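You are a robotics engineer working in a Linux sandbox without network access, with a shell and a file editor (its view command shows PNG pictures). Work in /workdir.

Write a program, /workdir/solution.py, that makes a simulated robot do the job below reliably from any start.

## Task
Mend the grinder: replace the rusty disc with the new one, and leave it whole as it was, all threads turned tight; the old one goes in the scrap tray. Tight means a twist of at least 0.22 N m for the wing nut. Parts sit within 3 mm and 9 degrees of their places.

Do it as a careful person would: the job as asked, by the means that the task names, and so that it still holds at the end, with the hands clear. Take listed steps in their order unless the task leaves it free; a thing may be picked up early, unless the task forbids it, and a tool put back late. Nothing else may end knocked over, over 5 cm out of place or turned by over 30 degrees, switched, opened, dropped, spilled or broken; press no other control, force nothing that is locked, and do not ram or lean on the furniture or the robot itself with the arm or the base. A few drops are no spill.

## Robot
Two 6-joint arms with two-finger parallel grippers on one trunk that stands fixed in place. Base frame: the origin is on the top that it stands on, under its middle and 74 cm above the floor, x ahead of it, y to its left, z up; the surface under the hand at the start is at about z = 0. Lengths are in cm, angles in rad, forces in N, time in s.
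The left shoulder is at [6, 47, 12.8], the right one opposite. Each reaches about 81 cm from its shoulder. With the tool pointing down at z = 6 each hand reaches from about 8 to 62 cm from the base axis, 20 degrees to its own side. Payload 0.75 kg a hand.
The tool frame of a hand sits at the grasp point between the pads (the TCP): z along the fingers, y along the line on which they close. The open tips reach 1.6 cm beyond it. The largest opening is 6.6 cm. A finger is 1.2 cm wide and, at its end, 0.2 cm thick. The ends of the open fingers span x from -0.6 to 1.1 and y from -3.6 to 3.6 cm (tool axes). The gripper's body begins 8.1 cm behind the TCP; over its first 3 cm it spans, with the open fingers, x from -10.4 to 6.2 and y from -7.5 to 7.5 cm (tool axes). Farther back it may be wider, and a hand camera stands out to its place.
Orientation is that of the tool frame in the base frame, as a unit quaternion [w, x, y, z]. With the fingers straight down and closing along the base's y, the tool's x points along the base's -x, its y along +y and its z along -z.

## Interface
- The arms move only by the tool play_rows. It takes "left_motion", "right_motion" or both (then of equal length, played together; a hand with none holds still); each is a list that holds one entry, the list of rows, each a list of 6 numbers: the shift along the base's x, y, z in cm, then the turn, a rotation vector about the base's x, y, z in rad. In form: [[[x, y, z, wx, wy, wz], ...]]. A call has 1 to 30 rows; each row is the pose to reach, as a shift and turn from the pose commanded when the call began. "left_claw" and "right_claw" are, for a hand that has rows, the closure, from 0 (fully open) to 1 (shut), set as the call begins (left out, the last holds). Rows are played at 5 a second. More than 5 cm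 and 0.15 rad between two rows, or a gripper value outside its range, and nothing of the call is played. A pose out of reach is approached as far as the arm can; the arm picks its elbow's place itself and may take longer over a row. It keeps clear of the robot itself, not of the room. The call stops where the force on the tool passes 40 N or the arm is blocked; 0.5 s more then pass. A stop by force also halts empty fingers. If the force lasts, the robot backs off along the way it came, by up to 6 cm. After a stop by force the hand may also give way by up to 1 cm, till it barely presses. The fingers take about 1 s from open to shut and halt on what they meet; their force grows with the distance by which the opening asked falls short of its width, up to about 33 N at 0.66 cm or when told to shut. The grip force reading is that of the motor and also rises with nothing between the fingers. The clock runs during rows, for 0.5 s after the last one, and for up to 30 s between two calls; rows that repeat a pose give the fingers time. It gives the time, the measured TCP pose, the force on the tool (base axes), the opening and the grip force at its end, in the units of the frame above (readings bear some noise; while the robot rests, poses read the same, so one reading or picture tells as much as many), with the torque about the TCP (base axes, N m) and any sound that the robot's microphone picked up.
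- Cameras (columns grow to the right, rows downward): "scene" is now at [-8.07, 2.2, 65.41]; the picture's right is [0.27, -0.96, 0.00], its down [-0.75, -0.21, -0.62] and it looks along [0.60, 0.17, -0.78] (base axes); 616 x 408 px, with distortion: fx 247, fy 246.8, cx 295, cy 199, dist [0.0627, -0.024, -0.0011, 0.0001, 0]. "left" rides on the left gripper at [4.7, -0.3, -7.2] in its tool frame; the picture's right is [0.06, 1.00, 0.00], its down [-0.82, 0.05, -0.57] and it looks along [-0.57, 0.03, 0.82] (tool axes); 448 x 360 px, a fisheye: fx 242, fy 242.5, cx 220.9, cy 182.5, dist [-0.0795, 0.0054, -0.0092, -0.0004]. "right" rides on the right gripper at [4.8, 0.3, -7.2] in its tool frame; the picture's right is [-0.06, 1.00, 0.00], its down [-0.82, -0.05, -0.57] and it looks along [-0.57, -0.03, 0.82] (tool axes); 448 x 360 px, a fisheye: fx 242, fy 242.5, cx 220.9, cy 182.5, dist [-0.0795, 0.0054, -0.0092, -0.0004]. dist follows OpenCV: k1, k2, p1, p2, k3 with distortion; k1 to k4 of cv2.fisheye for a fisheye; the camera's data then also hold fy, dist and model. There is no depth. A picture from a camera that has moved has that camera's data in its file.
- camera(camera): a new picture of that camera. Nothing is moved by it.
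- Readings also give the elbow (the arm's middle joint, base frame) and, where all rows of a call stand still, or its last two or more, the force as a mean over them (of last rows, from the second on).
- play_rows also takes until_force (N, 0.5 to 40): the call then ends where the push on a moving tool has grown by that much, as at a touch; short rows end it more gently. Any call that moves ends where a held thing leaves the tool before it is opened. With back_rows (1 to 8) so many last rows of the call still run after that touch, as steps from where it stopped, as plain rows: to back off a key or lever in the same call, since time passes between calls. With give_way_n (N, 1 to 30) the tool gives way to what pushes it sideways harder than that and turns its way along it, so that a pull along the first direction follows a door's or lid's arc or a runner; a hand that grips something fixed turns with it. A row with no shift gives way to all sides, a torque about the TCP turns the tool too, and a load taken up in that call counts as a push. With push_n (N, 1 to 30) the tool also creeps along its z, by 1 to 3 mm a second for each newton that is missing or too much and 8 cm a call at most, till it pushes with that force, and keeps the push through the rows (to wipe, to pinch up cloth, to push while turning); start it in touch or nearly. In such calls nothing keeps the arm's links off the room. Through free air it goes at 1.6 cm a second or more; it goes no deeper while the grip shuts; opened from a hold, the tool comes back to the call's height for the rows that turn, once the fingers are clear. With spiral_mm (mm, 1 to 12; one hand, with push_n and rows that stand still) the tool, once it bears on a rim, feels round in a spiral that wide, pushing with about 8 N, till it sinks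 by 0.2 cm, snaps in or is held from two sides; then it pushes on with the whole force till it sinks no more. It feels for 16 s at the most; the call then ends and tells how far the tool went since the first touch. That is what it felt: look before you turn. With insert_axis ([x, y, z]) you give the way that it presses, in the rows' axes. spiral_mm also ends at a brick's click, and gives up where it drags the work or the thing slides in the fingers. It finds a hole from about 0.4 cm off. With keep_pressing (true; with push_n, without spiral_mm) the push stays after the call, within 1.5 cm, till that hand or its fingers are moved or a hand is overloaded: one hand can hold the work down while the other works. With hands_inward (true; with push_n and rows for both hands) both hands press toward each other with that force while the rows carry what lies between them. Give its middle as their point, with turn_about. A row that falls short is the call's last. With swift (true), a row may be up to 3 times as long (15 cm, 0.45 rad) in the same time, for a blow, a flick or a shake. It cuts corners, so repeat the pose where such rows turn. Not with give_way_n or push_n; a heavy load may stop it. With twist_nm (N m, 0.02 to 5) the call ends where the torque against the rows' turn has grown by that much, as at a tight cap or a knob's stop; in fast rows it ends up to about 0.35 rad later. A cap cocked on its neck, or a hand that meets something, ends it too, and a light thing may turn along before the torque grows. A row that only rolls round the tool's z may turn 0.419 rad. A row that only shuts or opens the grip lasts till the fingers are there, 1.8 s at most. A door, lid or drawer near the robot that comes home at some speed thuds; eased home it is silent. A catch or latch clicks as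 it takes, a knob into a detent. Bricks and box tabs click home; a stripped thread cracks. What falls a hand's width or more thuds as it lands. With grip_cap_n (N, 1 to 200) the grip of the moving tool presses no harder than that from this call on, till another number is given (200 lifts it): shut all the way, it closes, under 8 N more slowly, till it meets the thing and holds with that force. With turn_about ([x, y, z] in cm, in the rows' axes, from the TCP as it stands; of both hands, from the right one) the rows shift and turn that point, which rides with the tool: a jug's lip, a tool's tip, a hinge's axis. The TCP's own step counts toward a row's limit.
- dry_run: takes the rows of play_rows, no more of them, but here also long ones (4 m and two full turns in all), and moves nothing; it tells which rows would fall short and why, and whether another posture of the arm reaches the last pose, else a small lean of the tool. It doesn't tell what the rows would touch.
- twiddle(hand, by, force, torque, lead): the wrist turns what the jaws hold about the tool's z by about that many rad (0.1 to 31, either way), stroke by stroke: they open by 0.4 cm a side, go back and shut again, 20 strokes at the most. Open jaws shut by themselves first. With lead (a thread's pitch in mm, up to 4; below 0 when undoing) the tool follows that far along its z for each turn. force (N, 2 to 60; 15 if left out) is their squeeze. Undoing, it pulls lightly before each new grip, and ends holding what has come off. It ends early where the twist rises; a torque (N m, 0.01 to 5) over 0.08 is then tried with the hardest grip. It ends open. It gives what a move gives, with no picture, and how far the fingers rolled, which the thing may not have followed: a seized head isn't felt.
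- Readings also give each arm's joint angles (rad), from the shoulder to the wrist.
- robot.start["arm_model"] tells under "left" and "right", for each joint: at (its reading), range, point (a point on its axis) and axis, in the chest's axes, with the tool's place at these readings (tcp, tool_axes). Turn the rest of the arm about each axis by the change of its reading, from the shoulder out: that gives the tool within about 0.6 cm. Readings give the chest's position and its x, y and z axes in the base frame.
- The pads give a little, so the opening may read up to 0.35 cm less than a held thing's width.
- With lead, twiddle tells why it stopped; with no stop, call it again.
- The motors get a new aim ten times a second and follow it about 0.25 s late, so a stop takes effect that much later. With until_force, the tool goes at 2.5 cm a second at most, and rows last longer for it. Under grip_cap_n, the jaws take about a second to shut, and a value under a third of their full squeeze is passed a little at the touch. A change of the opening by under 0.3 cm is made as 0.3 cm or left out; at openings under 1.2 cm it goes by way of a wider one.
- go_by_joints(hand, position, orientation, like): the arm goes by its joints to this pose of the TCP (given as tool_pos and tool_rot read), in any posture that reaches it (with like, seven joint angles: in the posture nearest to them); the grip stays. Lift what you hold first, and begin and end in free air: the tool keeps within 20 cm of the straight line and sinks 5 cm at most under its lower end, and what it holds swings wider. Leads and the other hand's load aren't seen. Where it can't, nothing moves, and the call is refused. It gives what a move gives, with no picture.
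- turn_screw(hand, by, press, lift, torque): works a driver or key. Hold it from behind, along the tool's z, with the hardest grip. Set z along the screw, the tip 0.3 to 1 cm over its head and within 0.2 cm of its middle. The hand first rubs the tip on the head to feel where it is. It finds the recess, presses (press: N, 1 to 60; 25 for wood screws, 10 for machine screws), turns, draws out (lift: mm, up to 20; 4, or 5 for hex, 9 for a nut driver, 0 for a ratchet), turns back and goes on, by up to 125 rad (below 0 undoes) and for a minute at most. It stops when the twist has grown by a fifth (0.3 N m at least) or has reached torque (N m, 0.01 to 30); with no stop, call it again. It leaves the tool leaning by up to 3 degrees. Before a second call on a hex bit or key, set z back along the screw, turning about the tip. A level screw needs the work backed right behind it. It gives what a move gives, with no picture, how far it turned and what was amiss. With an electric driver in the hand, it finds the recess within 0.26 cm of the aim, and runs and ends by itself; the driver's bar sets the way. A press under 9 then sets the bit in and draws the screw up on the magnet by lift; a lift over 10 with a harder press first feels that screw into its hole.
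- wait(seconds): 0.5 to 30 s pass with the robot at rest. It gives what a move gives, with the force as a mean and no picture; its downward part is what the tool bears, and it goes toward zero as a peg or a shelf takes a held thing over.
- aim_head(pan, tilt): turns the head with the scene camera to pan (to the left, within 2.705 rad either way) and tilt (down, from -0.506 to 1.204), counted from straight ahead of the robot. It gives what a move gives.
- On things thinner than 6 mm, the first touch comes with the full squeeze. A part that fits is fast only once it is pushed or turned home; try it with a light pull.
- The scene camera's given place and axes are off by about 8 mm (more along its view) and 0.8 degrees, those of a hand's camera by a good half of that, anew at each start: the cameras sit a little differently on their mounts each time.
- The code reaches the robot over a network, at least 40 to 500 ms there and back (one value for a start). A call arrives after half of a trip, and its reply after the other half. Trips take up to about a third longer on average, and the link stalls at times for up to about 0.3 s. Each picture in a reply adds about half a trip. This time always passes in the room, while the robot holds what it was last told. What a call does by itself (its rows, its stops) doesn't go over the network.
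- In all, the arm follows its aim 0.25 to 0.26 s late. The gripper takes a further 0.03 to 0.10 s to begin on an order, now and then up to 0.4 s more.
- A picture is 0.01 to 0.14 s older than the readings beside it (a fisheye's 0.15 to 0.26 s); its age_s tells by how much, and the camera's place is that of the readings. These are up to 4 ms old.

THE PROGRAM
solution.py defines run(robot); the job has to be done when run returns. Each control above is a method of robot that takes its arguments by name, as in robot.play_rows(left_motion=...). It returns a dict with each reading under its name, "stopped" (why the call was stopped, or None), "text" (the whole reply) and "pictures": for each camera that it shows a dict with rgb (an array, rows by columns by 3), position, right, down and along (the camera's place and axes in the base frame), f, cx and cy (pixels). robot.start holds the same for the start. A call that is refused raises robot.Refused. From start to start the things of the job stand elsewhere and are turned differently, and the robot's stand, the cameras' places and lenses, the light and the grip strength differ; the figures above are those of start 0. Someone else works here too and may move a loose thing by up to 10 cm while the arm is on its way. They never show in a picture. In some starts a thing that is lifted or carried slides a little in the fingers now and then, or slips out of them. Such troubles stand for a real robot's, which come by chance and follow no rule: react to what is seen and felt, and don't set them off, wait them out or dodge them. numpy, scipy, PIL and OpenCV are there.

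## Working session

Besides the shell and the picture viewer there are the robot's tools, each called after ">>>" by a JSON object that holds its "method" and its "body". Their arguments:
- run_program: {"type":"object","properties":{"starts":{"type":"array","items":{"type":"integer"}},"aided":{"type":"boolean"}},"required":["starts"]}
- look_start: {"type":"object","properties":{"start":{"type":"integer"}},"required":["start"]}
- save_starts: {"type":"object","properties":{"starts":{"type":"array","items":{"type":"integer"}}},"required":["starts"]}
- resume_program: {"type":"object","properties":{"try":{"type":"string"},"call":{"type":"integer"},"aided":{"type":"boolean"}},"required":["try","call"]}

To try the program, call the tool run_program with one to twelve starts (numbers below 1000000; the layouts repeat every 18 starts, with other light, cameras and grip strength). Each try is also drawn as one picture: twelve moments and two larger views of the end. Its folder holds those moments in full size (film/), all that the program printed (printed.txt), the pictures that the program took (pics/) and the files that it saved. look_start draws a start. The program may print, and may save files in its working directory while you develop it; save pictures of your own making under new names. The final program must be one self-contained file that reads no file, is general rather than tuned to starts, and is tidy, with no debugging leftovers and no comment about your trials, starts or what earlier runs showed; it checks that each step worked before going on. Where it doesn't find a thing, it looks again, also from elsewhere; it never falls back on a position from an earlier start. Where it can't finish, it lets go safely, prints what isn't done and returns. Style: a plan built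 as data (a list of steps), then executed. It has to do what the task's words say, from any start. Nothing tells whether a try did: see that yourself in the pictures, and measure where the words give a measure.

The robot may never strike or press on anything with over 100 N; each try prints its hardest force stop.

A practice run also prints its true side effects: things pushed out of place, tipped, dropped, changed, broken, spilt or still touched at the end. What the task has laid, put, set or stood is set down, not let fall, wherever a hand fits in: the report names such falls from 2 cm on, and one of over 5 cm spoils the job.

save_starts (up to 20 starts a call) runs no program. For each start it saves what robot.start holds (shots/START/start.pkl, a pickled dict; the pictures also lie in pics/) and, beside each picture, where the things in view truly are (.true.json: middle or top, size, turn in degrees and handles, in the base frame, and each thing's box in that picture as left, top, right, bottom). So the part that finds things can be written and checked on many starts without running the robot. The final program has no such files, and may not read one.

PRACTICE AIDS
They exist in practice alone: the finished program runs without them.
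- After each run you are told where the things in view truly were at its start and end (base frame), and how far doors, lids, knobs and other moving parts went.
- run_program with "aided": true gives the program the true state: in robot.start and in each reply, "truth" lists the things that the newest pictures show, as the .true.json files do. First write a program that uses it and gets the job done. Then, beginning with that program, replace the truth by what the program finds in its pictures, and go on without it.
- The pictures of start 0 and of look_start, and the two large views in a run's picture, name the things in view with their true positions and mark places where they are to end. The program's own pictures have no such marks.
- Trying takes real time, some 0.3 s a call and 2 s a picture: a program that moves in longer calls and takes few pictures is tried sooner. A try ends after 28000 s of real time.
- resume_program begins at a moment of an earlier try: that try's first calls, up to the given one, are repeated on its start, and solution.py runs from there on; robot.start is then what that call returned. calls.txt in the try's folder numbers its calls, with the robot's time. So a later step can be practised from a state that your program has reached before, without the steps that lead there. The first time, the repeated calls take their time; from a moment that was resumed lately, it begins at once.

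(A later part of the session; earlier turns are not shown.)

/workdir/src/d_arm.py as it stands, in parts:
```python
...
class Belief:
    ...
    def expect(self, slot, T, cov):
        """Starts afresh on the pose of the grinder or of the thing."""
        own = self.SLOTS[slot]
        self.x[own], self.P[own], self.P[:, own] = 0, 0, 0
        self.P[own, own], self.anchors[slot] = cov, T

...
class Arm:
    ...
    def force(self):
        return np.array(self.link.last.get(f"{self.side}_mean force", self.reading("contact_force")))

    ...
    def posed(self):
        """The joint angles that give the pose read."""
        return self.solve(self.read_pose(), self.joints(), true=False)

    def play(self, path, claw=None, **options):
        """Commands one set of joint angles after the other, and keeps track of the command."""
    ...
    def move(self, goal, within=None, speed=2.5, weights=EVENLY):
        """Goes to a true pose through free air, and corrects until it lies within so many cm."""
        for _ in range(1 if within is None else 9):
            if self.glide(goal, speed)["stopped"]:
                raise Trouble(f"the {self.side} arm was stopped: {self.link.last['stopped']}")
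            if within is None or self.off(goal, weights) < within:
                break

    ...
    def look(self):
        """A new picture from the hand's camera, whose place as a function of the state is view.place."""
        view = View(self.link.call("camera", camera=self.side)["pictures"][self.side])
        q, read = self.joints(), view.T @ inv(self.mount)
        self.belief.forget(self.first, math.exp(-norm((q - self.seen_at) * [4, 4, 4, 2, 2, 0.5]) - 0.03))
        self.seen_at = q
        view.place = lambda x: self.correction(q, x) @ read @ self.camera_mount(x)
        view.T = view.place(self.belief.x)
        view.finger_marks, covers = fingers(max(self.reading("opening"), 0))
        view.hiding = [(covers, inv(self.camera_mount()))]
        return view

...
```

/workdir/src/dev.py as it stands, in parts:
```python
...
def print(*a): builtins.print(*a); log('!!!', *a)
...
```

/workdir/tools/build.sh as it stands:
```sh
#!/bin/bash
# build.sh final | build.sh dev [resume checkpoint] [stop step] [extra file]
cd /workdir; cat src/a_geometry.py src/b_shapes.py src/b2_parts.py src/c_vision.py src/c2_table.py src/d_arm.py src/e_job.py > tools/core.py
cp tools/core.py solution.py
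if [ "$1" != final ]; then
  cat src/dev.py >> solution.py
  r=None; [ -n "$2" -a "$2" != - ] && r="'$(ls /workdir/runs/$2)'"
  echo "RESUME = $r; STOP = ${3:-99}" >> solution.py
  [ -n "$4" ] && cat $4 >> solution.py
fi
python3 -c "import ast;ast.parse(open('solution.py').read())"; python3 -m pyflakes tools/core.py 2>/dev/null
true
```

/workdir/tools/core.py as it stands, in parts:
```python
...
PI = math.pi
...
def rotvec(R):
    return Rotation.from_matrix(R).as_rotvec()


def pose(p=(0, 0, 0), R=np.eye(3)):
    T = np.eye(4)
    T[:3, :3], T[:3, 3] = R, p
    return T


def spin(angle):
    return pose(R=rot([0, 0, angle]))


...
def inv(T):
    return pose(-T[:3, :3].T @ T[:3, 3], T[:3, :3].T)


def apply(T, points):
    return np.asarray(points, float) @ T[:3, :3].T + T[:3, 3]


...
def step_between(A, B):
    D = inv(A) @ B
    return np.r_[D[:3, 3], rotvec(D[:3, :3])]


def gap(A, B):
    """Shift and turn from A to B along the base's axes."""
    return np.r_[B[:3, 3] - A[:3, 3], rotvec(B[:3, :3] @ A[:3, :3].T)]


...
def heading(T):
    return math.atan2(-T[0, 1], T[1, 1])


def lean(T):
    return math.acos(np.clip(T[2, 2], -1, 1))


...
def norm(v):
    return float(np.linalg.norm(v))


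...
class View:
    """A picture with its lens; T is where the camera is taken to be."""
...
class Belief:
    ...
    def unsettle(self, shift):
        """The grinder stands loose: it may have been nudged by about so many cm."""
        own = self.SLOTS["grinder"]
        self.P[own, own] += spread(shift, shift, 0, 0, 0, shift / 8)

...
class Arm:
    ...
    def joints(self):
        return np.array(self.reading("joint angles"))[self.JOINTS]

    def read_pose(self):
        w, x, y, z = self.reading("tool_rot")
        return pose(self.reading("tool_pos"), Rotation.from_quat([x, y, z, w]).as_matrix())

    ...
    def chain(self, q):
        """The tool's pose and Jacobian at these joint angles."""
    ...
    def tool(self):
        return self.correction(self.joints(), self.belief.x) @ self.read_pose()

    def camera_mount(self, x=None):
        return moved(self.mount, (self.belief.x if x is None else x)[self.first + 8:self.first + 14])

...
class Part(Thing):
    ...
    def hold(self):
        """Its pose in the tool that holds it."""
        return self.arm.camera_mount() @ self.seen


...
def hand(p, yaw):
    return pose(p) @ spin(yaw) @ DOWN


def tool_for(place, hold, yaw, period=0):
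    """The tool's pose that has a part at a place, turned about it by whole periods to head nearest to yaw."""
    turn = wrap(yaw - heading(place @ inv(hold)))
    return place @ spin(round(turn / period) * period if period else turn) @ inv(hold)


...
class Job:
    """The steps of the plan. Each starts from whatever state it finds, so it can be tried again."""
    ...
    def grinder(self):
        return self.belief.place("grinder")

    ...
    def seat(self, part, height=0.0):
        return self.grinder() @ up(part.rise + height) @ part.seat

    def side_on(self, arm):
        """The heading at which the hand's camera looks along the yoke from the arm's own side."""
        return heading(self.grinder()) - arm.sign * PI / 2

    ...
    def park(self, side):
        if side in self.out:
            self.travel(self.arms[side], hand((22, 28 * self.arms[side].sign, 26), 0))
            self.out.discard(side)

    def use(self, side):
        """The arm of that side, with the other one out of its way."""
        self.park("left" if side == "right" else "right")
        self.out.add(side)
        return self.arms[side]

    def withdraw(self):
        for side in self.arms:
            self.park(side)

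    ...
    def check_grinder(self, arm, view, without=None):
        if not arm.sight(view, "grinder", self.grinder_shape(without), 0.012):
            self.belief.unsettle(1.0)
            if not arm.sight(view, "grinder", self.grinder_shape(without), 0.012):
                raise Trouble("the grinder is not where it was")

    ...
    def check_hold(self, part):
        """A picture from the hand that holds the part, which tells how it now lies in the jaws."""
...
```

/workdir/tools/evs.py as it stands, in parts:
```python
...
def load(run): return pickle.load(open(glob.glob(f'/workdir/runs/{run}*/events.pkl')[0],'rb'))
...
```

```bash
cd /workdir && cat > tools/rel.py <<'EOF'
import sys,pickle,glob,numpy as np
sys.path.insert(0,'/workdir/tools')
from core import *
np.set_printoptions(precision=2,suppress=True,linewidth=200)
for run in sys.argv[1:]:
  for d in sorted(glob.glob(f'/workdir/runs/{run}*/')):
    ev=pickle.load(open(d+'events.pkl','rb')); print(d)
    pics={e['n']:e for e in ev if e['kind']=='pic'}
    fits=[e for e in ev if e['kind']=='fit']
    for a,b in zip(fits,fits[1:]):
        if a['n']==b['n'] and b['name']=='joined' and a['name'] in('DISC','COLLAR','YOKE','NUT') and np.linalg.norm(a['T'][:3,3])<13:
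            rel=inv(b['T'])@a['T']; relg=inv(b['guess'])@a['T']
            t=pics[a['n']]['truth']; t=t['things'] if isinstance(t,dict) else t
            W=a['camT']@a['T']
            nm={'DISC':'new disc','COLLAR':'brass collar','YOKE':'red yoke','NUT':'wing nut'}[a['name']]
            c=[x for x in t if x['name']==nm]
            g=[x for x in t if x['name']=='masa grinder']; nd=[x for x in t if x['name']=='new disc']
            if not c or not g: continue
            c=min(c,key=lambda x:np.linalg.norm(np.array(x['centre'])-W[:3,3]))
            h={'DISC':1,'COLLAR':.5,'YOKE':1.5,'NUT':1}[a['name']]
            G=pose(g[0]['centre'][:2]+[0])@spin(np.radians(g[0]['yaw']+90))@pose((2.8,0,0))
            tr=apply(inv(G),c['centre'])
            print(a['n'],pics[a['n']]['cam'][0],a['name'],'fit',apply(rel,[0,0,h]),'guess',apply(relg,[0,0,h]),'true',tr,'err',apply(rel,[0,0,h])-tr,'lean %.1f true %s'%(np.degrees(lean(rel)),c['tilt']), 'G', np.degrees(rotvec((b['camT']@b['T'])[:3,:3])), g[0]['yaw'])
EOF
python3 tools/rel.py 024
```

```text
/workdir/runs/024_start1/
286 r DISC fit [ 0.22  0.26 17.91] guess [ 0.17  0.13 17.88] true [ 0.2  0.2 18. ] err [ 0.02  0.06 -0.09] lean 0.4 true 1 G [ 0.16  0.05 -0.15] -90.0
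288 r DISC fit [ 0.16 -0.06 16.8 ] guess [ 0.16 -0.05 16.84] true [ 0.2 -0.2 16.9] err [-0.04  0.14 -0.1 ] lean 0.4 true 1 G [ 0.14 -0.01 -0.21] -90.0
322 r COLLAR fit [-0.   -0.02 17.75] guess [ 0.01  0.03 17.72] true [ 0.   0.  17.7] err [-0.   -0.02  0.05] lean 1.7 true 1 G [-0.08  0.1  -0.2 ] -90.0
324 r COLLAR fit [ 0.07  0.02 16.65] guess [ 0.06  0.02 16.63] true [ 0.1  0.  16.6] err [-0.03  0.02  0.05] lean 0.3 true 1 G [-0.05  0.1  -0.21] -90.0
348 l YOKE fit [ 0.13 -0.14 20.45] guess [ 0.15 -0.03 20.41] true [ 0.1 -0.1 20.3] err [ 0.03 -0.04  0.15] lean 2.4 true 2 G [ 0.02  0.05 -0.26] -90.0
350 l YOKE fit [-0.07  0.06 19.56] guess [-0.01  0.05 19.54] true [ 0.   0.  19.5] err [-0.07  0.06  0.06] lean 0.5 true 0 G [ 0.06  0.2  -0.23] -90.0
363 l YOKE fit [ 0.24  0.03 21.43] guess [ 0.23  0.03 21.41] true [ 0.3  0.  21.3] err [-0.06  0.03  0.13] lean 2.4 true 3 G [ 0.08  0.08 -0.24] -90.0
365 l YOKE fit [ 0.22 -0.01 19.27] guess [ 0.26 -0.02 19.25] true [ 0.3  0.  19.2] err [-0.08 -0.01  0.07] lean 0.2 true 1 G [ 0.1   0.15 -0.23] -90.0
391 l NUT fit [ 0.14  6.24 20.49] guess [ 0.    6.13 20.48] true [ 0.1  6.3 20.5] err [ 0.04 -0.06 -0.01] lean 2.3 true 1 G [-0.11 -0.33 -0.27] -90.0
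393 l NUT fit [ 0.12  6.04 19.16] guess [ 0.13  6.04 19.16] true [ 0.   6.1 19.2] err [ 0.12 -0.06 -0.04] lean 1.2 true 1 G [-0.05 -0.08 -0.24] -90.0
467 l NUT fit [ 0.08  6.16 17.29] guess [ 0.18  6.2  17.32] true [ 0.   6.2 17.3] err [ 0.08 -0.04 -0.01] lean 1.6 true 0 G [ 0.04 -0.18 -0.12] -90.0
486 r NUT fit [ 0.09 -6.18 20.98] guess [ 0.02 -6.03 20.93] true [ 0.  -6.1 20.9] err [ 0.09 -0.08  0.08] lean 1.2 true 0 G [-0.18 -0.28 -0.27] -90.0
488 r NUT fit [ 0.06 -6.37 19.08] guess [ 0.05 -6.34 19.1 ] true [ 0.  -6.3 19. ] err [ 0.06 -0.07  0.08] lean 0.3 true 2 G [-0.03 -0.05 -0.29] -90.0
/workdir/runs/024_start2/
285 r DISC fit [ 0.05  0.11 18.3 ] guess [ 0.05  0.15 18.29] true [ 0.1   0.05 18.4 ] err [-0.05  0.06 -0.1 ] lean 0.6 true 1 G [ 0.05 -0.02 -0.28] -91.0
287 r DISC fit [-0.02 -0.04 17.04] guess [-0.02 -0.03 17.06] true [ 0.   -0.05 17.1 ] err [-0.02  0.01 -0.06] lean 0.1 true 0 G [ 0.05 -0.05 -0.35] -91.0
312 r COLLAR fit [-0.08  0.05 17.71] guess [-0.05  0.03 17.71] true [-0.    0.05 17.7 ] err [-0.07  0.    0.01] lean 1.5 true 1 G [ 0.19  0.05 -0.31] -91.0
314 r COLLAR fit [-0.05  0.07 16.52] guess [-0.05  0.07 16.53] true [-0.    0.05 16.5 ] err [-0.05  0.02  0.02] lean 0.3 true 1 G [ 0.09  0.   -0.3 ] -91.0
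340 l YOKE fit [-0.16 -0.11 20.57] guess [-0.17 -0.22 20.59] true [-0.1  -0.05 20.5 ] err [-0.06 -0.06  0.07] lean 1.2 true 1 G [ 0.26 -0.01 -0.38] -91.0
343 l YOKE fit [-0.08  0.02 19.76] guess [-0.07 -0.02 19.76] true [-0.    0.05 19.7 ] err [-0.08 -0.03  0.06] lean 0.2 true 0 G [ 0.22  0.04 -0.39] -91.0
373 l NUT fit [ 0.12  6.08 20.21] guess [-0.06  6.32 20.16] true [-0.01  6.15 20.2 ] err [ 0.12 -0.07  0.01] lean 4.5 true 4 G [-0.36 -0.36 -0.35] -91.0
376 l NUT fit [-0.2   6.42 19.23] guess [-0.2   6.43 19.21] true [-0.31  6.44 19.2 ] err [ 0.11 -0.02  0.03] lean 0.5 true 1 G [-0.08 -0.24 -0.39] -91.0
462 r NUT fit [-0.2  -6.25 20.4 ] guess [-0.13 -6.09 20.34] true [-0.41 -6.24 20.3 ] err [ 0.21 -0.    0.1 ] lean 0.3 true 1 G [-0.27 -0.45  0.85] -89.0
464 r NUT fit [-0.03 -6.1  19.49] guess [-0.03 -6.09 19.51] true [-0.21 -6.15 19.4 ] err [0.18 0.04 0.09] lean 1.0 true 1 G [-0.1  -0.21  0.88] -89.0
481 r NUT fit [-0.05 -6.16 20.31] guess [-0.06 -6.16 20.31] true [-0.21 -6.15 20.2 ] err [ 0.15 -0.02  0.11] lean 2.5 true 3 G [-0.07 -0.16  0.87] -89.0
483 r NUT fit [-0.08 -6.28 19.55] guess [-0.08 -6.27 19.55] true [-0.21 -6.25 19.4 ] err [ 0.13 -0.04  0.15] lean 1.4 true 0 G [-0.11 -0.21  0.91] -89.0
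505 r NUT fit [-0.   -6.16 20.49] guess [ 0.01 -6.14 20.49] true [-0.21 -6.15 20.4 ] err [ 0.2  -0.02  0.09] lean 0.9 true 2 G [-0.07 -0.17  0.86] -89.0
507 r NUT fit [ 0.06 -6.15 19.51] guess [ 0.05 -6.16 19.49] true [-0.11 -6.15 19.4 ] err [ 0.17 -0.01  0.11] lean 1.1 true 0 G [-0.08 -0.21  0.9 ] -89.0
/workdir/runs/024_start3/
264 r DISC fit [ 0.12  0.41 17.48] guess [ 0.06  0.49 17.47] true [ 0.1  0.3 17.6] err [ 0.02  0.11 -0.12] lean 0.3 true 1 G [ 0.01  0.05 -0.19] -90.0
266 r DISC fit [-0.03 -0.05 16.86] guess [-0.02 -0.07 16.86] true [ 0.  -0.2 17. ] err [-0.03  0.15 -0.14] lean 0.1 true 1 G [ 0.02  0.02 -0.16] -90.0
292 r COLLAR fit [ 0.08  0.03 17.43] guess [ 0.04  0.09 17.42] true [ 0.1  0.  17.4] err [-0.02  0.03  0.03] lean 1.1 true 1 G [-0.39  0.14 -0.19] -90.0
294 r COLLAR fit [-0.11 -0.13 16.73] guess [-0.06 -0.08 16.72] true [-0.1 -0.1 16.6] err [-0.01 -0.03  0.13] lean 0.4 true 1 G [-0.2  -0.02 -0.26] -90.0
324 l YOKE fit [ 0.09 -0.06 21.13] guess [ 0.12 -0.14 21.09] true [ 0.1  0.  21.1] err [-0.01 -0.06  0.03] lean 0.3 true 0 G [-0.03 -0.11 -0.24] -90.0
326 l YOKE fit [ 0.01 -0.22 19.02] guess [ 0.03 -0.24 19.02] true [ 0.  -0.3 19. ] err [0.01 0.08 0.02] lean 0.3 true 0 G [ 0.1   0.   -0.18] -90.0
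349 l NUT fit [-0.14  5.86 19.98] guess [-0.34  6.   19.99] true [-0.2  5.9 20. ] err [ 0.06 -0.04 -0.02] lean 2.7 true 2 G [-0.28 -0.35 -0.22] -90.0
351 l NUT fit [-0.08  6.13 19.62] guess [-0.1   6.14 19.6 ] true [-0.1  6.1 19.6] err [0.02 0.03 0.02] lean 0.3 true 1 G [-0.05 -0.14 -0.13] -90.0
365 l NUT fit [-0.12  6.2  20.59] guess [-0.12  6.21 20.57] true [-0.2  6.2 20.6] err [ 0.08  0.   -0.01] lean 2.2 true 2 G [-0.01 -0.12 -0.09] -90.0
367 l NUT fit [-0.08  6.22 19.94] guess [-0.1   6.23 19.93] true [-0.1  6.2 19.9] err [0.02 0.02 0.04] lean 0.2 true 2 G [-0.   -0.08 -0.08] -90.0
382 l NUT fit [-0.23  6.15 20.55] guess [-0.26  6.09 20.59] true [-0.3  6.1 20.6] err [ 0.07  0.05 -0.05] lean 4.6 true 14 G [ 0.07 -0.08 -0.07] -90.0
386 l NUT fit [-0.23  6.21 19.16] guess [-0.19  6.24 19.14] true [-0.2  6.2 19.2] err [-0.03  0.01 -0.04] lean 0.9 true 12 G [-0.05 -0.04 -0.09] -90.0
472 r NUT fit [-0.22 -6.37 20.76] guess [-0.14 -6.34 20.71] true [-0.3 -6.3 20.7] err [ 0.08 -0.07  0.06] lean 1.4 true 1 G [-0.07 -0.25  0.39] -90.0
474 r NUT fit [-0.18 -6.39 19.19] guess [-0.16 -6.4  19.18] true [-0.2 -6.3 19.1] err [ 0.02 -0.09  0.09] lean 0.7 true 2 G [-0.03 -0.04  0.41] -90.0
/workdir/runs/024_start4/
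321 r DISC fit [ 0.12  0.02 17.86] guess [ 0.08 -0.04 17.81] true [ 0.2 -0.1 18. ] err [-0.08  0.12 -0.14] lean 0.8 true 1 G [0.   0.03 0.89] -90.0
323 r DISC fit [ 0.07 -0.12 17.3 ] guess [ 0.06 -0.09 17.31] true [ 0.1 -0.3 17.4] err [-0.03  0.18 -0.1 ] lean 0.5 true 1 G [ 0.02 -0.02  0.89] -90.0
359 r COLLAR fit [-0.1  -0.02 17.47] guess [-0.08 -0.04 17.45] true [-0.1 -0.1 17.4] err [0.   0.08 0.07] lean 1.2 true 1 G [0.12 0.01 0.89] -90.0
361 r COLLAR fit [ 0.07 -0.08 16.55] guess [ 0.04 -0.08 16.53] true [ 0.1 -0.1 16.5] err [-0.03  0.02  0.05] lean 0.7 true 0 G [0.08 0.02 0.86] -90.0
388 l YOKE fit [ 0.13 -0.32 20.74] guess [ 0.16 -0.33 20.68] true [ 0.1 -0.4 20.7] err [0.03 0.08 0.04] lean 0.7 true 1 G [ 0.25 -0.04  0.92] -90.0
390 l YOKE fit [ 0.11 -0.02 19.79] guess [ 0.14 -0.02 19.81] true [ 0.1 -0.1 19.7] err [0.01 0.08 0.09] lean 0.1 true 0 G [ 0.15 -0.05  0.96] -90.0
417 l NUT fit [ 0.02  6.09 20.74] guess [-0.08  6.05 20.74] true [ 0.1  6.  20.7] err [-0.08  0.09  0.04] lean 0.4 true 0 G [ 0.23 -0.09  0.82] -90.0
419 l NUT fit [-0.23  6.03 19.24] guess [-0.22  6.04 19.25] true [-0.2  5.9 19.2] err [-0.03  0.13  0.04] lean 0.8 true 1 G [ 0.13 -0.05  0.88] -90.0
508 r NUT fit [-0.03 -6.13 20.82] guess [ 0.04 -6.15 20.78] true [ 0.  -6.3 20.7] err [-0.03  0.17  0.12] lean 1.2 true 0 G [ 0.43 -0.05  0.84] -90.0
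510 r NUT fit [ 0.14 -6.32 19.15] guess [ 0.13 -6.28 19.12] true [ 0.1 -6.5 19. ] err [0.04 0.18 0.15] lean 0.2 true 1 G [ 0.22 -0.02  0.81] -90.0
```

```bash
cd /workdir && ls runs/024_start1/*.pkl; cat > tools/replay.py <<'EOF'
"""offline helpers: load a checkpoint and feed recorded pictures"""
import sys,pickle,io,glob,numpy as np
sys.path.insert(0,'/workdir/tools')
import core
from core import *
np.set_printoptions(precision=3,suppress=True,linewidth=200)
class U(pickle.Unpickler):
    def persistent_load(self,n): return getattr(core,n)
def load(run,cp):
    d=f'/workdir/runs/{run}/'
    k,data=pickle.load(open(d+'cp_%03d.pkl'%cp,'rb')); job=U(io.BytesIO(data)).load()
    ev=pickle.load(open(d+'events.pkl','rb'))
    pics={e['n']:e for e in ev if e['kind']=='pic'}; fits={}
    for e in ev:
        if e['kind']=='fit': fits.setdefault(e['n'],[]).append(e)
    def at(n):
        def call(name,**a):
            job.link.last=dict(pics[n]['last']); return dict(job.link.last,pictures={a['camera']:pics[n]['pic']})
        job.link.call=call; job.link.last=dict(pics[n]['last'])
    return job,pics,fits,at
EOF
cat > tools/r1.py <<'EOF'
from replay import *
import os
cps=sorted(int(f[-7:-4]) for f in glob.glob('/workdir/runs/024_start1/cp_*'))
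job,pics,fits,at=load('024_start1',max(c for c in cps if c<335))
arm=job.arms['left']; part=job.parts['red yoke']; part.arm=arm; part.seen=fits[348][0]['T']
job.belief.unsettle(.15)
for n in (348,350,363,365):
    at(n); print(n,'time',pics[n]['last']['time_s'],'tool before',arm.tool()[:3,3], arm.read_pose()[:3,3])
    v=job.check_hold(part); print('  after forget',arm.tool()[:3,3],(v.T@inv(arm.camera_mount()))[:3,3],'yoke',(arm.tool()@part.hold())[:3,3], 'G',job.grinder()[:3,3])
    job.check_grinder(arm,v); g=tool_for(job.seat(part,2.3),part.hold(),job.side_on(arm),PI)
    print('  after update',arm.tool()[:3,3],'G',job.grinder()[:3,3],np.degrees(rotvec(job.grinder()[:3,:3])),'goal',g[:3,3])
EOF
cd tools && python3 r1.py
```

```text
runs/024_start1/cp_002.pkl
runs/024_start1/cp_004.pkl
runs/024_start1/cp_011.pkl
runs/024_start1/cp_019.pkl
runs/024_start1/cp_094.pkl
runs/024_start1/cp_194.pkl
runs/024_start1/cp_217.pkl
runs/024_start1/cp_239.pkl
runs/024_start1/cp_265.pkl
runs/024_start1/cp_305.pkl
runs/024_start1/cp_331.pkl
runs/024_start1/cp_374.pkl
runs/024_start1/cp_467.pkl
runs/024_start1/cp_563.pkl
runs/024_start1/cp_564.pkl
runs/024_start1/events.pkl
348 time 745.8 tool before [22.597  0.292 20.751] [22.97  0.36 20.98]
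  after forget [22.597  0.292 20.747] [22.731  0.315 20.788] yoke [22.581  0.709 18.823] G [22.538  0.736 -0.049]
  after update [22.556  0.283 20.778] G [22.529  0.824 -0.051] [ 0.059  0.032 -0.187] goal [22.58   0.46  19.486]
350 time 748.9 tool before [22.423  0.458 19.946] [22.84  0.54 20.14]
  after forget [22.424  0.463 19.936] [22.563  0.508 19.928] yoke [22.384  0.815 17.998] G [22.529  0.824 -0.051]
  after update [22.411  0.471 19.952] G [22.549  0.817 -0.053] [ 0.059  0.032 -0.181] goal [22.603  0.454 19.486]
363 time 778.5 tool before [22.677  0.476 21.733] [23.1   0.55 21.92]
  after forget [22.683  0.476 21.722] [22.813  0.491 21.744] yoke [22.615  0.849 19.835] G [22.549  0.817 -0.053]
  after update [22.686  0.479 21.735] G [22.545  0.818 -0.053] [ 0.059  0.032 -0.187] goal [22.568  0.485 19.445]
365 time 782.0 tool before [22.676  0.433 19.605] [23.1  0.5 19.8]
  after forget [22.679  0.432 19.589] [22.811  0.465 19.587] yoke [22.66   0.745 17.697] G [22.545  0.818 -0.053]
  after update [22.674  0.433 19.597] G [22.558  0.816 -0.054] [ 0.059  0.031 -0.199] goal [22.577  0.481 19.437]
```

```bash
cd /workdir/tools && cat > r2.py <<'EOF'
from replay import *
for run in ('024_start1','024_start2'):
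    job,pics,fits,at=load(run,19)
    for side in ('left','right'):
        arm=job.arms[side]; print(run,side,'mount',arm.mount[:3,3])
        for n,p in list(pics.items())[::2]:
            if p['cam']==side and n:
                at(n); M=inv(arm.read_pose())@View(p['pic']).T
                print(n,step_between(arm.mount,M)*[1,1,1,57,57,57], M[:3,3], 'hd %.0f'%np.degrees(heading(arm.read_pose())),arm.read_pose()[:3,3], 'chain-read', gap(arm.read_pose(),arm.chain(arm.joints())[0])[:3])
EOF
python3 r2.py
```

```text
024_start1 left mount [ 4.664 -0.343 -7.047]
7 [ 0.031 -0.011 -0.052 -0.04  -0.062  0.095] [ 4.706 -0.315 -7.083] hd 0 [18.5   4.15 24.53] chain-read [-0.05  -0.025 -0.027]
11 [-0.011 -0.063 -0.054 -0.012 -0.156 -0.055] [ 4.746 -0.359 -7.055] hd 35 [21.01  6.99 22.61] chain-read [-0.022 -0.001  0.022]
102 [ 0.131  0.005 -0.046  0.182  0.08   0.151] [ 4.695 -0.213 -7.087] hd -89 [22.99  7.12 19.63] chain-read [ 0.019 -0.009  0.017]
173 [ 0.011  0.009 -0.061  0.038 -0.022  0.088] [ 4.693 -0.333 -7.102] hd 1 [13.46 17.5   7.99] chain-read [-0.038 -0.032  0.076]
179 [ 0.015  0.012 -0.039 -0.01   0.073  0.083] [ 4.678 -0.329 -7.086] hd -22 [13.21 17.01  3.29] chain-read [-0.008 -0.028  0.003]
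189 [-0.008  0.033 -0.041  0.055 -0.06  -0.05 ] [ 4.661 -0.351 -7.1  ] hd 1 [ 9.41 15.96  4.  ] chain-read [-0.024 -0.053  0.049]
199 [ 0.116  0.038 -0.065  0.117  0.063  0.196] [ 4.678 -0.227 -7.122] hd -89 [22.86  0.39 19.92] chain-read [0.035 0.052 0.005]
217 [-0.032 -0.005 -0.071 -0.075  0.097  0.064] [ 4.707 -0.378 -7.102] hd 0 [14.36 23.82  5.71] chain-read [-0.031  0.003 -0.014]
245 [ 0.15   0.018 -0.027  0.166 -0.002  0.038] [ 4.674 -0.194 -7.079] hd -89 [22.97  0.5  17.73] chain-read [-0.035 -0.013  0.022]
260 [-0.008  0.004 -0.042 -0.009 -0.043  0.078] [ 4.685 -0.353 -7.084] hd 1 [34.02 26.99  4.38] chain-read [-0.006  0.014 -0.007]
339 [-0.014  0.02  -0.029  0.033  0.006  0.042] [ 4.664 -0.357 -7.082] hd 1 [14.43 23.85  4.77] chain-read [-0.013  0.056 -0.037]
348 [ 0.123  0.028 -0.044  0.122  0.073  0.091] [ 4.675 -0.22  -7.1  ] hd -90 [22.97  0.36 20.98] chain-read [ 0.005 -0.01   0.039]
363 [ 0.132  0.024 -0.024  0.106 -0.023  0.166] [ 4.666 -0.211 -7.081] hd -89 [23.1   0.55 21.92] chain-read [-0.051 -0.03   0.012]
374 [ 0.109 -0.008 -0.014  0.088  0.083  0.16 ] [ 4.685 -0.235 -7.054] hd -89 [22.72  0.76 21.36] chain-read [-0.024 -0.018 -0.007]
381 [-0.002  0.024 -0.054 -0.055 -0.064  0.059] [ 4.675 -0.345 -7.105] hd 1 [ 9.34 16.56  4.9 ] chain-read [ 0.015 -0.033  0.018]
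391 [ 0.002 -0.091 -0.116  0.141 -0.198 -0.008] [ 4.806 -0.349 -7.09 ] hd 96 [22.91  7.17 21.81] chain-read [-0.012 -0.003 -0.001]
467 [ 0.158 -0.015 -0.058  0.123  0.027  0.053] [ 4.72  -0.188 -7.086] hd -124 [22.9   6.97 21.86] chain-read [-0.025  0.008 -0.031]
024_start1 right mount [ 4.706  0.311 -7.227]
17 [-0.034 -0.058 -0.033  0.019 -0.086 -0.148] [ 4.774  0.282 -7.22 ] hd 77 [21.52 -5.86 24.13] chain-read [ 0.024 -0.017 -0.059]
23 [-0.009 -0.013 -0.011  0.18   0.126 -0.019] [ 4.723  0.303 -7.228] hd -93 [22.42 -5.17 21.38] chain-read [-0.026 -0.009  0.046]
94 [-0.051 -0.029 -0.017 -0.009  0.121 -0.099] [ 4.742  0.263 -7.223] hd -5 [ 30.96 -15.67   5.12] chain-read [-0.023  0.019  0.018]
225 [-0.063 -0.021 -0.028  0.045 -0.037 -0.058] [ 4.743  0.251 -7.238] hd 86 [22.39  1.33 17.69] chain-read [-0.009 -0.006  0.016]
234 [-0.035 -0.018 -0.01  -0.061  0.087 -0.023] [ 4.729  0.278 -7.225] hd -5 [ 11.93 -14.9    3.86] chain-read [-0.005 -0.032 -0.014]
274 [-0.076 -0.026 -0.012 -0.141  0.089 -0.01 ] [ 4.738  0.237 -7.222] hd 8 [ 20.47 -20.1    6.09] chain-read [-0.041 -0.026  0.027]
286 [-0.031 -0.053 -0.049  0.034 -0.127 -0.108] [ 4.779  0.284 -7.236] hd 87 [22.64  1.66 19.89] chain-read [-0.036 -0.023  0.034]
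305 [-0.059 -0.058 -0.018  0.04  -0.07  -0.032] [ 4.768  0.256 -7.208] hd 88 [22.42  1.57 18.87] chain-read [-0.03   0.008  0.046]
312 [-0.045 -0.008  0.009 -0.048  0.091  0.009] [ 4.71   0.267 -7.215] hd -5 [ 11.92 -15.03   5.14] chain-read [ 0.005 -0.013 -0.007]
322 [-0.053 -0.067 -0.025 -0.041 -0.033 -0.162] [ 4.778  0.262 -7.209] hd 87 [22.4   1.51 19.63] chain-read [-0.026 -0.007 -0.022]
331 [-0.054 -0.065 -0.007 -0.039 -0.132 -0.147] [ 4.766  0.261 -7.196] hd 87 [22.36  1.2  20.47] chain-read [ 0.042 -0.031  0.013]
475 [-0.024 -0.04  -0.024 -0.099  0.136  0.118] [ 4.753  0.29  -7.223] hd -28 [ 31.23 -15.96   5.08] chain-read [ 0.003 -0.02   0.005]
486 [-0.007 -0.036 -0.009  0.153  0.107 -0.038] [ 4.741  0.307 -7.213] hd -129 [22.26 -5.03 22.16] chain-read [-0.014 -0.009 -0.008]
563 [-0.013 -0.005  0.021 -0.085  0.113  0.036] [ 4.699  0.297 -7.207] hd -4 [22.45 -5.31 22.56] chain-read [ 0.049 -0.018 -0.052]
024_start2 left mount [ 4.845 -0.28  -7.066]
7 [-0.006  0.019 -0.021  0.011  0.053  0.108] [ 4.842 -0.286 -7.094] hd 0 [17.85  4.02 24.35] chain-read [-0.04  -0.019  0.026]
11 [ 0.039  0.    -0.036  0.073  0.068  0.072] [ 4.868 -0.242 -7.095] hd 33 [21.05  6.82 22.07] chain-read [-0.016 -0.03   0.038]
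99 [-0.112  0.086  0.062  0.004  0.082  0.025] [ 4.733 -0.386 -7.064] hd -92 [23.03  6.9  19.05] chain-read [-0.01  -0.035  0.013]
189 [-0.042  0.007 -0.022  0.045  0.107  0.03 ] [ 4.85  -0.322 -7.088] hd -3 [27.97 17.37  3.14] chain-read [-0.017 -0.017  0.017]
199 [-0.099  0.106  0.064  0.021  0.047 -0.018] [ 4.716 -0.372 -7.075] hd -92 [23.11  0.17 19.82] chain-read [0.051 0.014 0.026]
219 [-0.009 -0.005 -0.007  0.076  0.043 -0.019] [ 4.853 -0.29  -7.068] hd -4 [15.25 19.88  4.77] chain-read [ 0.038 -0.033  0.018]
246 [-0.112  0.078  0.081 -0.097  0.019  0.104] [ 4.728 -0.385 -7.045] hd -92 [23.09  0.76 16.9 ] chain-read [ 0.019 -0.008 -0.005]
259 [-0.02  -0.016 -0.033  0.023  0.071 -0.042] [ 4.876 -0.302 -7.084] hd -3 [36.27 30.52  3.89] chain-read [ 0.018 -0.02   0.051]
331 [-0.078  0.019 -0.03   0.074 -0.037 -0.126] [ 4.842 -0.358 -7.101] hd -4 [14.92 20.1   4.51] chain-read [-0.007 -0.038  0.032]
340 [-0.1    0.085  0.063 -0.019  0.005 -0.002] [ 4.734 -0.374 -7.063] hd -92 [22.95  0.32 20.51] chain-read [-0.028 -0.044  0.03 ]
353 [-0.103  0.072  0.019 -0.015 -0.03   0.086] [ 4.77  -0.379 -7.092] hd -91 [22.98  0.59 20.64] chain-read [0.035 0.044 0.054]
360 [-0.051  0.022 -0.013  0.029 -0.021  0.003] [ 4.832 -0.331 -7.089] hd -26 [27.78 17.46  4.26] chain-read [-0.002  0.005  0.038]
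373 [ 0.073  0.063  0.039 -0.014  0.076  0.01 ] [ 4.775 -0.203 -7.07 ] hd 95 [23.2   6.83 20.85] chain-read [ 0.015 -0.019 -0.038]
445 [-0.066  0.148  0.105  0.021  0.021  0.085] [ 4.66  -0.335 -7.065] hd -134 [22.69  7.39 21.54] chain-read [-0.013 -0.011  0.002]
024_start2 right mount [ 4.786  0.287 -7.226]
17 [ 0.022  0.018  0.016 -0.063  0.007  0.042] [ 4.761  0.308 -7.224] hd 83 [22.43 -5.9  23.69] chain-read [ 0.042 -0.047  0.074]
23 [-0.018  0.022  0.019 -0.06  -0.022 -0.032] [ 4.759  0.268 -7.223] hd -87 [23.12 -5.16 21.09] chain-read [-0.005  0.005  0.059]
91 [-0.018 -0.011  0.016 -0.058  0.034  0.053] [ 4.787  0.27  -7.207] hd 5 [ 14.28 -15.8    4.97] chain-read [-0.027 -0.024  0.022]
227 [0.037 0.036 0.028 0.029 0.012 0.009] [ 4.738  0.321 -7.224] hd 92 [23.04  1.34 17.43] chain-read [-0.05   0.011  0.013]
235 [-0.035  0.003 -0.001 -0.069  0.01  -0.048] [ 4.786  0.252 -7.229] hd 4 [ 20.38 -18.21   3.58] chain-read [-0.03   0.009  0.046]
273 [-0.031  0.006  0.02   0.016 -0.035  0.033] [ 4.772  0.256 -7.213] hd -7 [ 28.87 -20.42   6.36] chain-read [-0.032 -0.032 -0.001]
285 [ 0.024 -0.009  0.052 -0.077  0.091 -0.008] [ 4.762  0.31  -7.179] hd 92 [23.06  1.45 20.  ] chain-read [-0.058  0.012 -0.036]
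296 [ 0.028  0.04   0.03   0.046 -0.011 -0.002] [ 4.734  0.312 -7.226] hd 92 [22.95  1.28 18.89] chain-read [ 0.048 -0.03  -0.002]
303 [-0.025 -0.005  0.016 -0.013  0.076 -0.003] [ 4.782  0.262 -7.21 ] hd 4 [ 20.37 -18.13   4.99] chain-read [-0.012 -0.002  0.006]
312 [ 0.046  0.026  0.019 -0.02  -0.076 -0.011] [ 4.751  0.331 -7.226] hd 92 [22.96  1.43 19.19] chain-read [-0.003 -0.021  0.028]
323 [ 0.005  0.022  0.019 -0.001  0.03  -0.048] [ 4.757  0.29  -7.223] hd 92 [22.97  1.27 19.9 ] chain-read [-0.019 -0.005  0.038]
453 [-0.016  0.012  0.006 -0.021 -0.066 -0.071] [ 4.774  0.27  -7.229] hd -19 [ 14.25 -16.21   4.89] chain-read [0.007 0.015 0.021]
462 [-0.038  0.017  0.048 -0.016 -0.028 -0.   ] [ 4.747  0.247 -7.197] hd -128 [22.8  -5.08 21.26] chain-read [-0.028  0.014  0.024]
481 [-0.007  0.049  0.047  0.008 -0.093 -0.048] [ 4.719  0.276 -7.216] hd -127 [22.92 -4.99 21.11] chain-read [ 0.013 -0.008  0.019]
505 [-0.031  0.063  0.027  0.005 -0.021  0.083] [ 4.721  0.252 -7.241] hd -128 [23.   -4.98 21.3 ] chain-read [-0.08  -0.017  0.008]
572 [ 0.017  0.034  0.009 -0.007 -0.055 -0.039] [ 4.752  0.302 -7.239] hd 7 [23.2  -4.94 22.58] chain-read [ 0.007 -0.016  0.034]
```

```bash
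cd /workdir && cat tools/evs.py; python3 tools/evs.py 024_start2 2 3 120,40,330,250 464 483 376 343
```

```text
import pickle, sys, cv2, numpy as np
sys.path.insert(0,'/workdir/tools')
import glob
def load(run): return pickle.load(open(glob.glob(f'/workdir/runs/{run}*/events.pkl')[0],'rb'))
def pics(ev): return {e['n']:e for e in ev if e['kind']=='pic' and e['n']>0}
if __name__=='__main__':
    from mont import mont
    P=pics(load(sys.argv[1])); cols,scale=int(sys.argv[2]),float(sys.argv[3]); a=sys.argv[4:]; crop=None
    if a and ',' in a[0]: crop=list(map(int,a[0].split(','))); a=a[1:]
    if not a: print(list(P)); sys.exit()
    ns=[n for x in a for n in ([int(x)] if '-' not in x else [m for m in P if int(x.split('-')[0])<=m<=int(x.split('-')[1])])]
    ims=[]
    for n in ns:
        im=P[n]['pic']['rgb'][...,::-1].copy()
        if crop: im=im[crop[1]:crop[3],crop[0]:crop[2]]
        im=cv2.resize(im,None,fx=scale,fy=scale,interpolation=cv2.INTER_CUBIC); cv2.putText(im,str(n),(3,14),0,.5,(0,255,255)); ims.append(im)
    mont(ims,'/workdir/view/a.png',cols)
```

View /workdir/view/a.png

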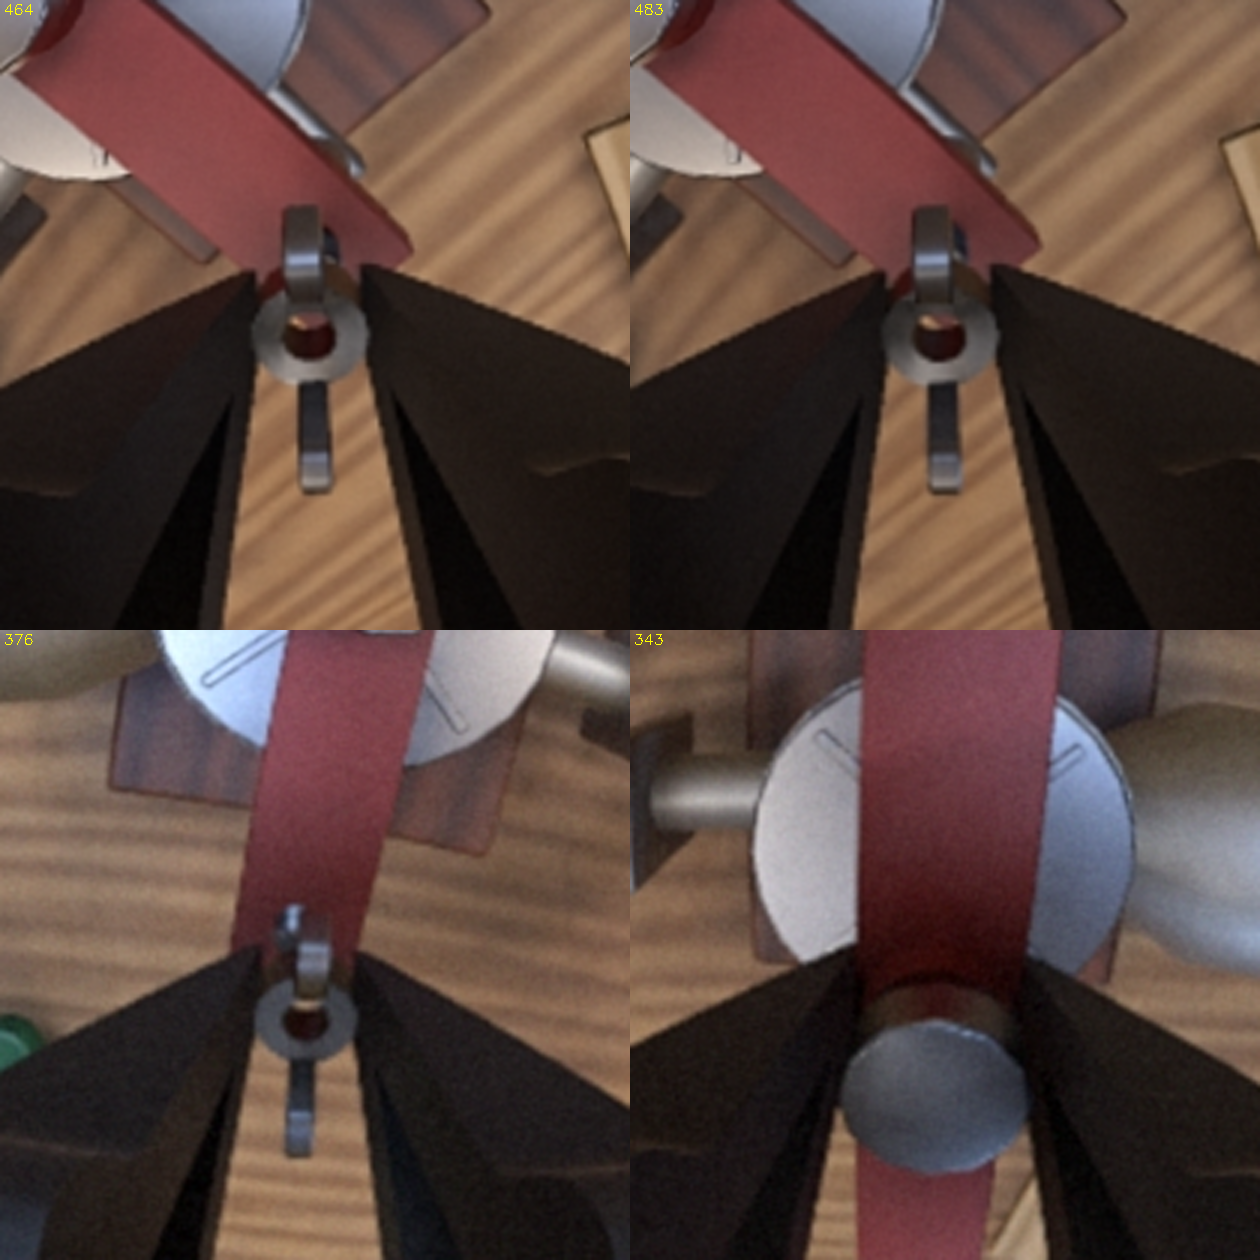

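```bash
cd /workdir && python3 - <<'EOF'
p='src/d_arm.py'; s=open(p).read()
s=s.replace("q, read = self.joints(), view.T @ inv(self.mount)","q, read = self.joints(), self.read_pose()")
open(p,'w').write(s)
EOF
cat > src/x6.py <<'EOF'
def run(robot):
    job = Job(robot); job.belief.expect("grinder", pose((22.8, 1, 0)), np.eye(6)); job.withdraw(); data = []
    for side in ('left', 'right'):
        arm = job.use(side); s = arm.sign
        for (x, y, z, yaw) in ((22.8, -1, 25, -1.57), (22.8, 6, 24, 1.57), (12, 20, 24, 0), (12, 20, 9, 0), (22, 30, 9, 0), (34, 22, 9, 0)):
            arm.move(hand((x, y * s, z), yaw * s))
            base = arm.told.copy()
            for k, (amp, n, hold) in enumerate(((0.04, 6, 2), (-0.04, 8, 2), (0.04, 2, 2), (-0.04, 2, 2), (0.04, 20, 2), (0.04, 1, 10), (0.0, 1, 3))):
                aim = base + amp * np.array([0.5, 1, -1, 1, 1, 1])
                arm.play([*np.linspace(arm.told, aim, n + 1)[1:]] + [aim] * hold)
                data.append((side, (x, y, z), k, arm.told.copy(), arm.posed(), arm.joints(), arm.force(), arm.chain(arm.told)[1]))
        job.park(side)
    pickle.dump(data, open('fric.pkl', 'wb'))
EOF
tools/build.sh dev - 99 src/x6.py
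```

```text
(no output)
```

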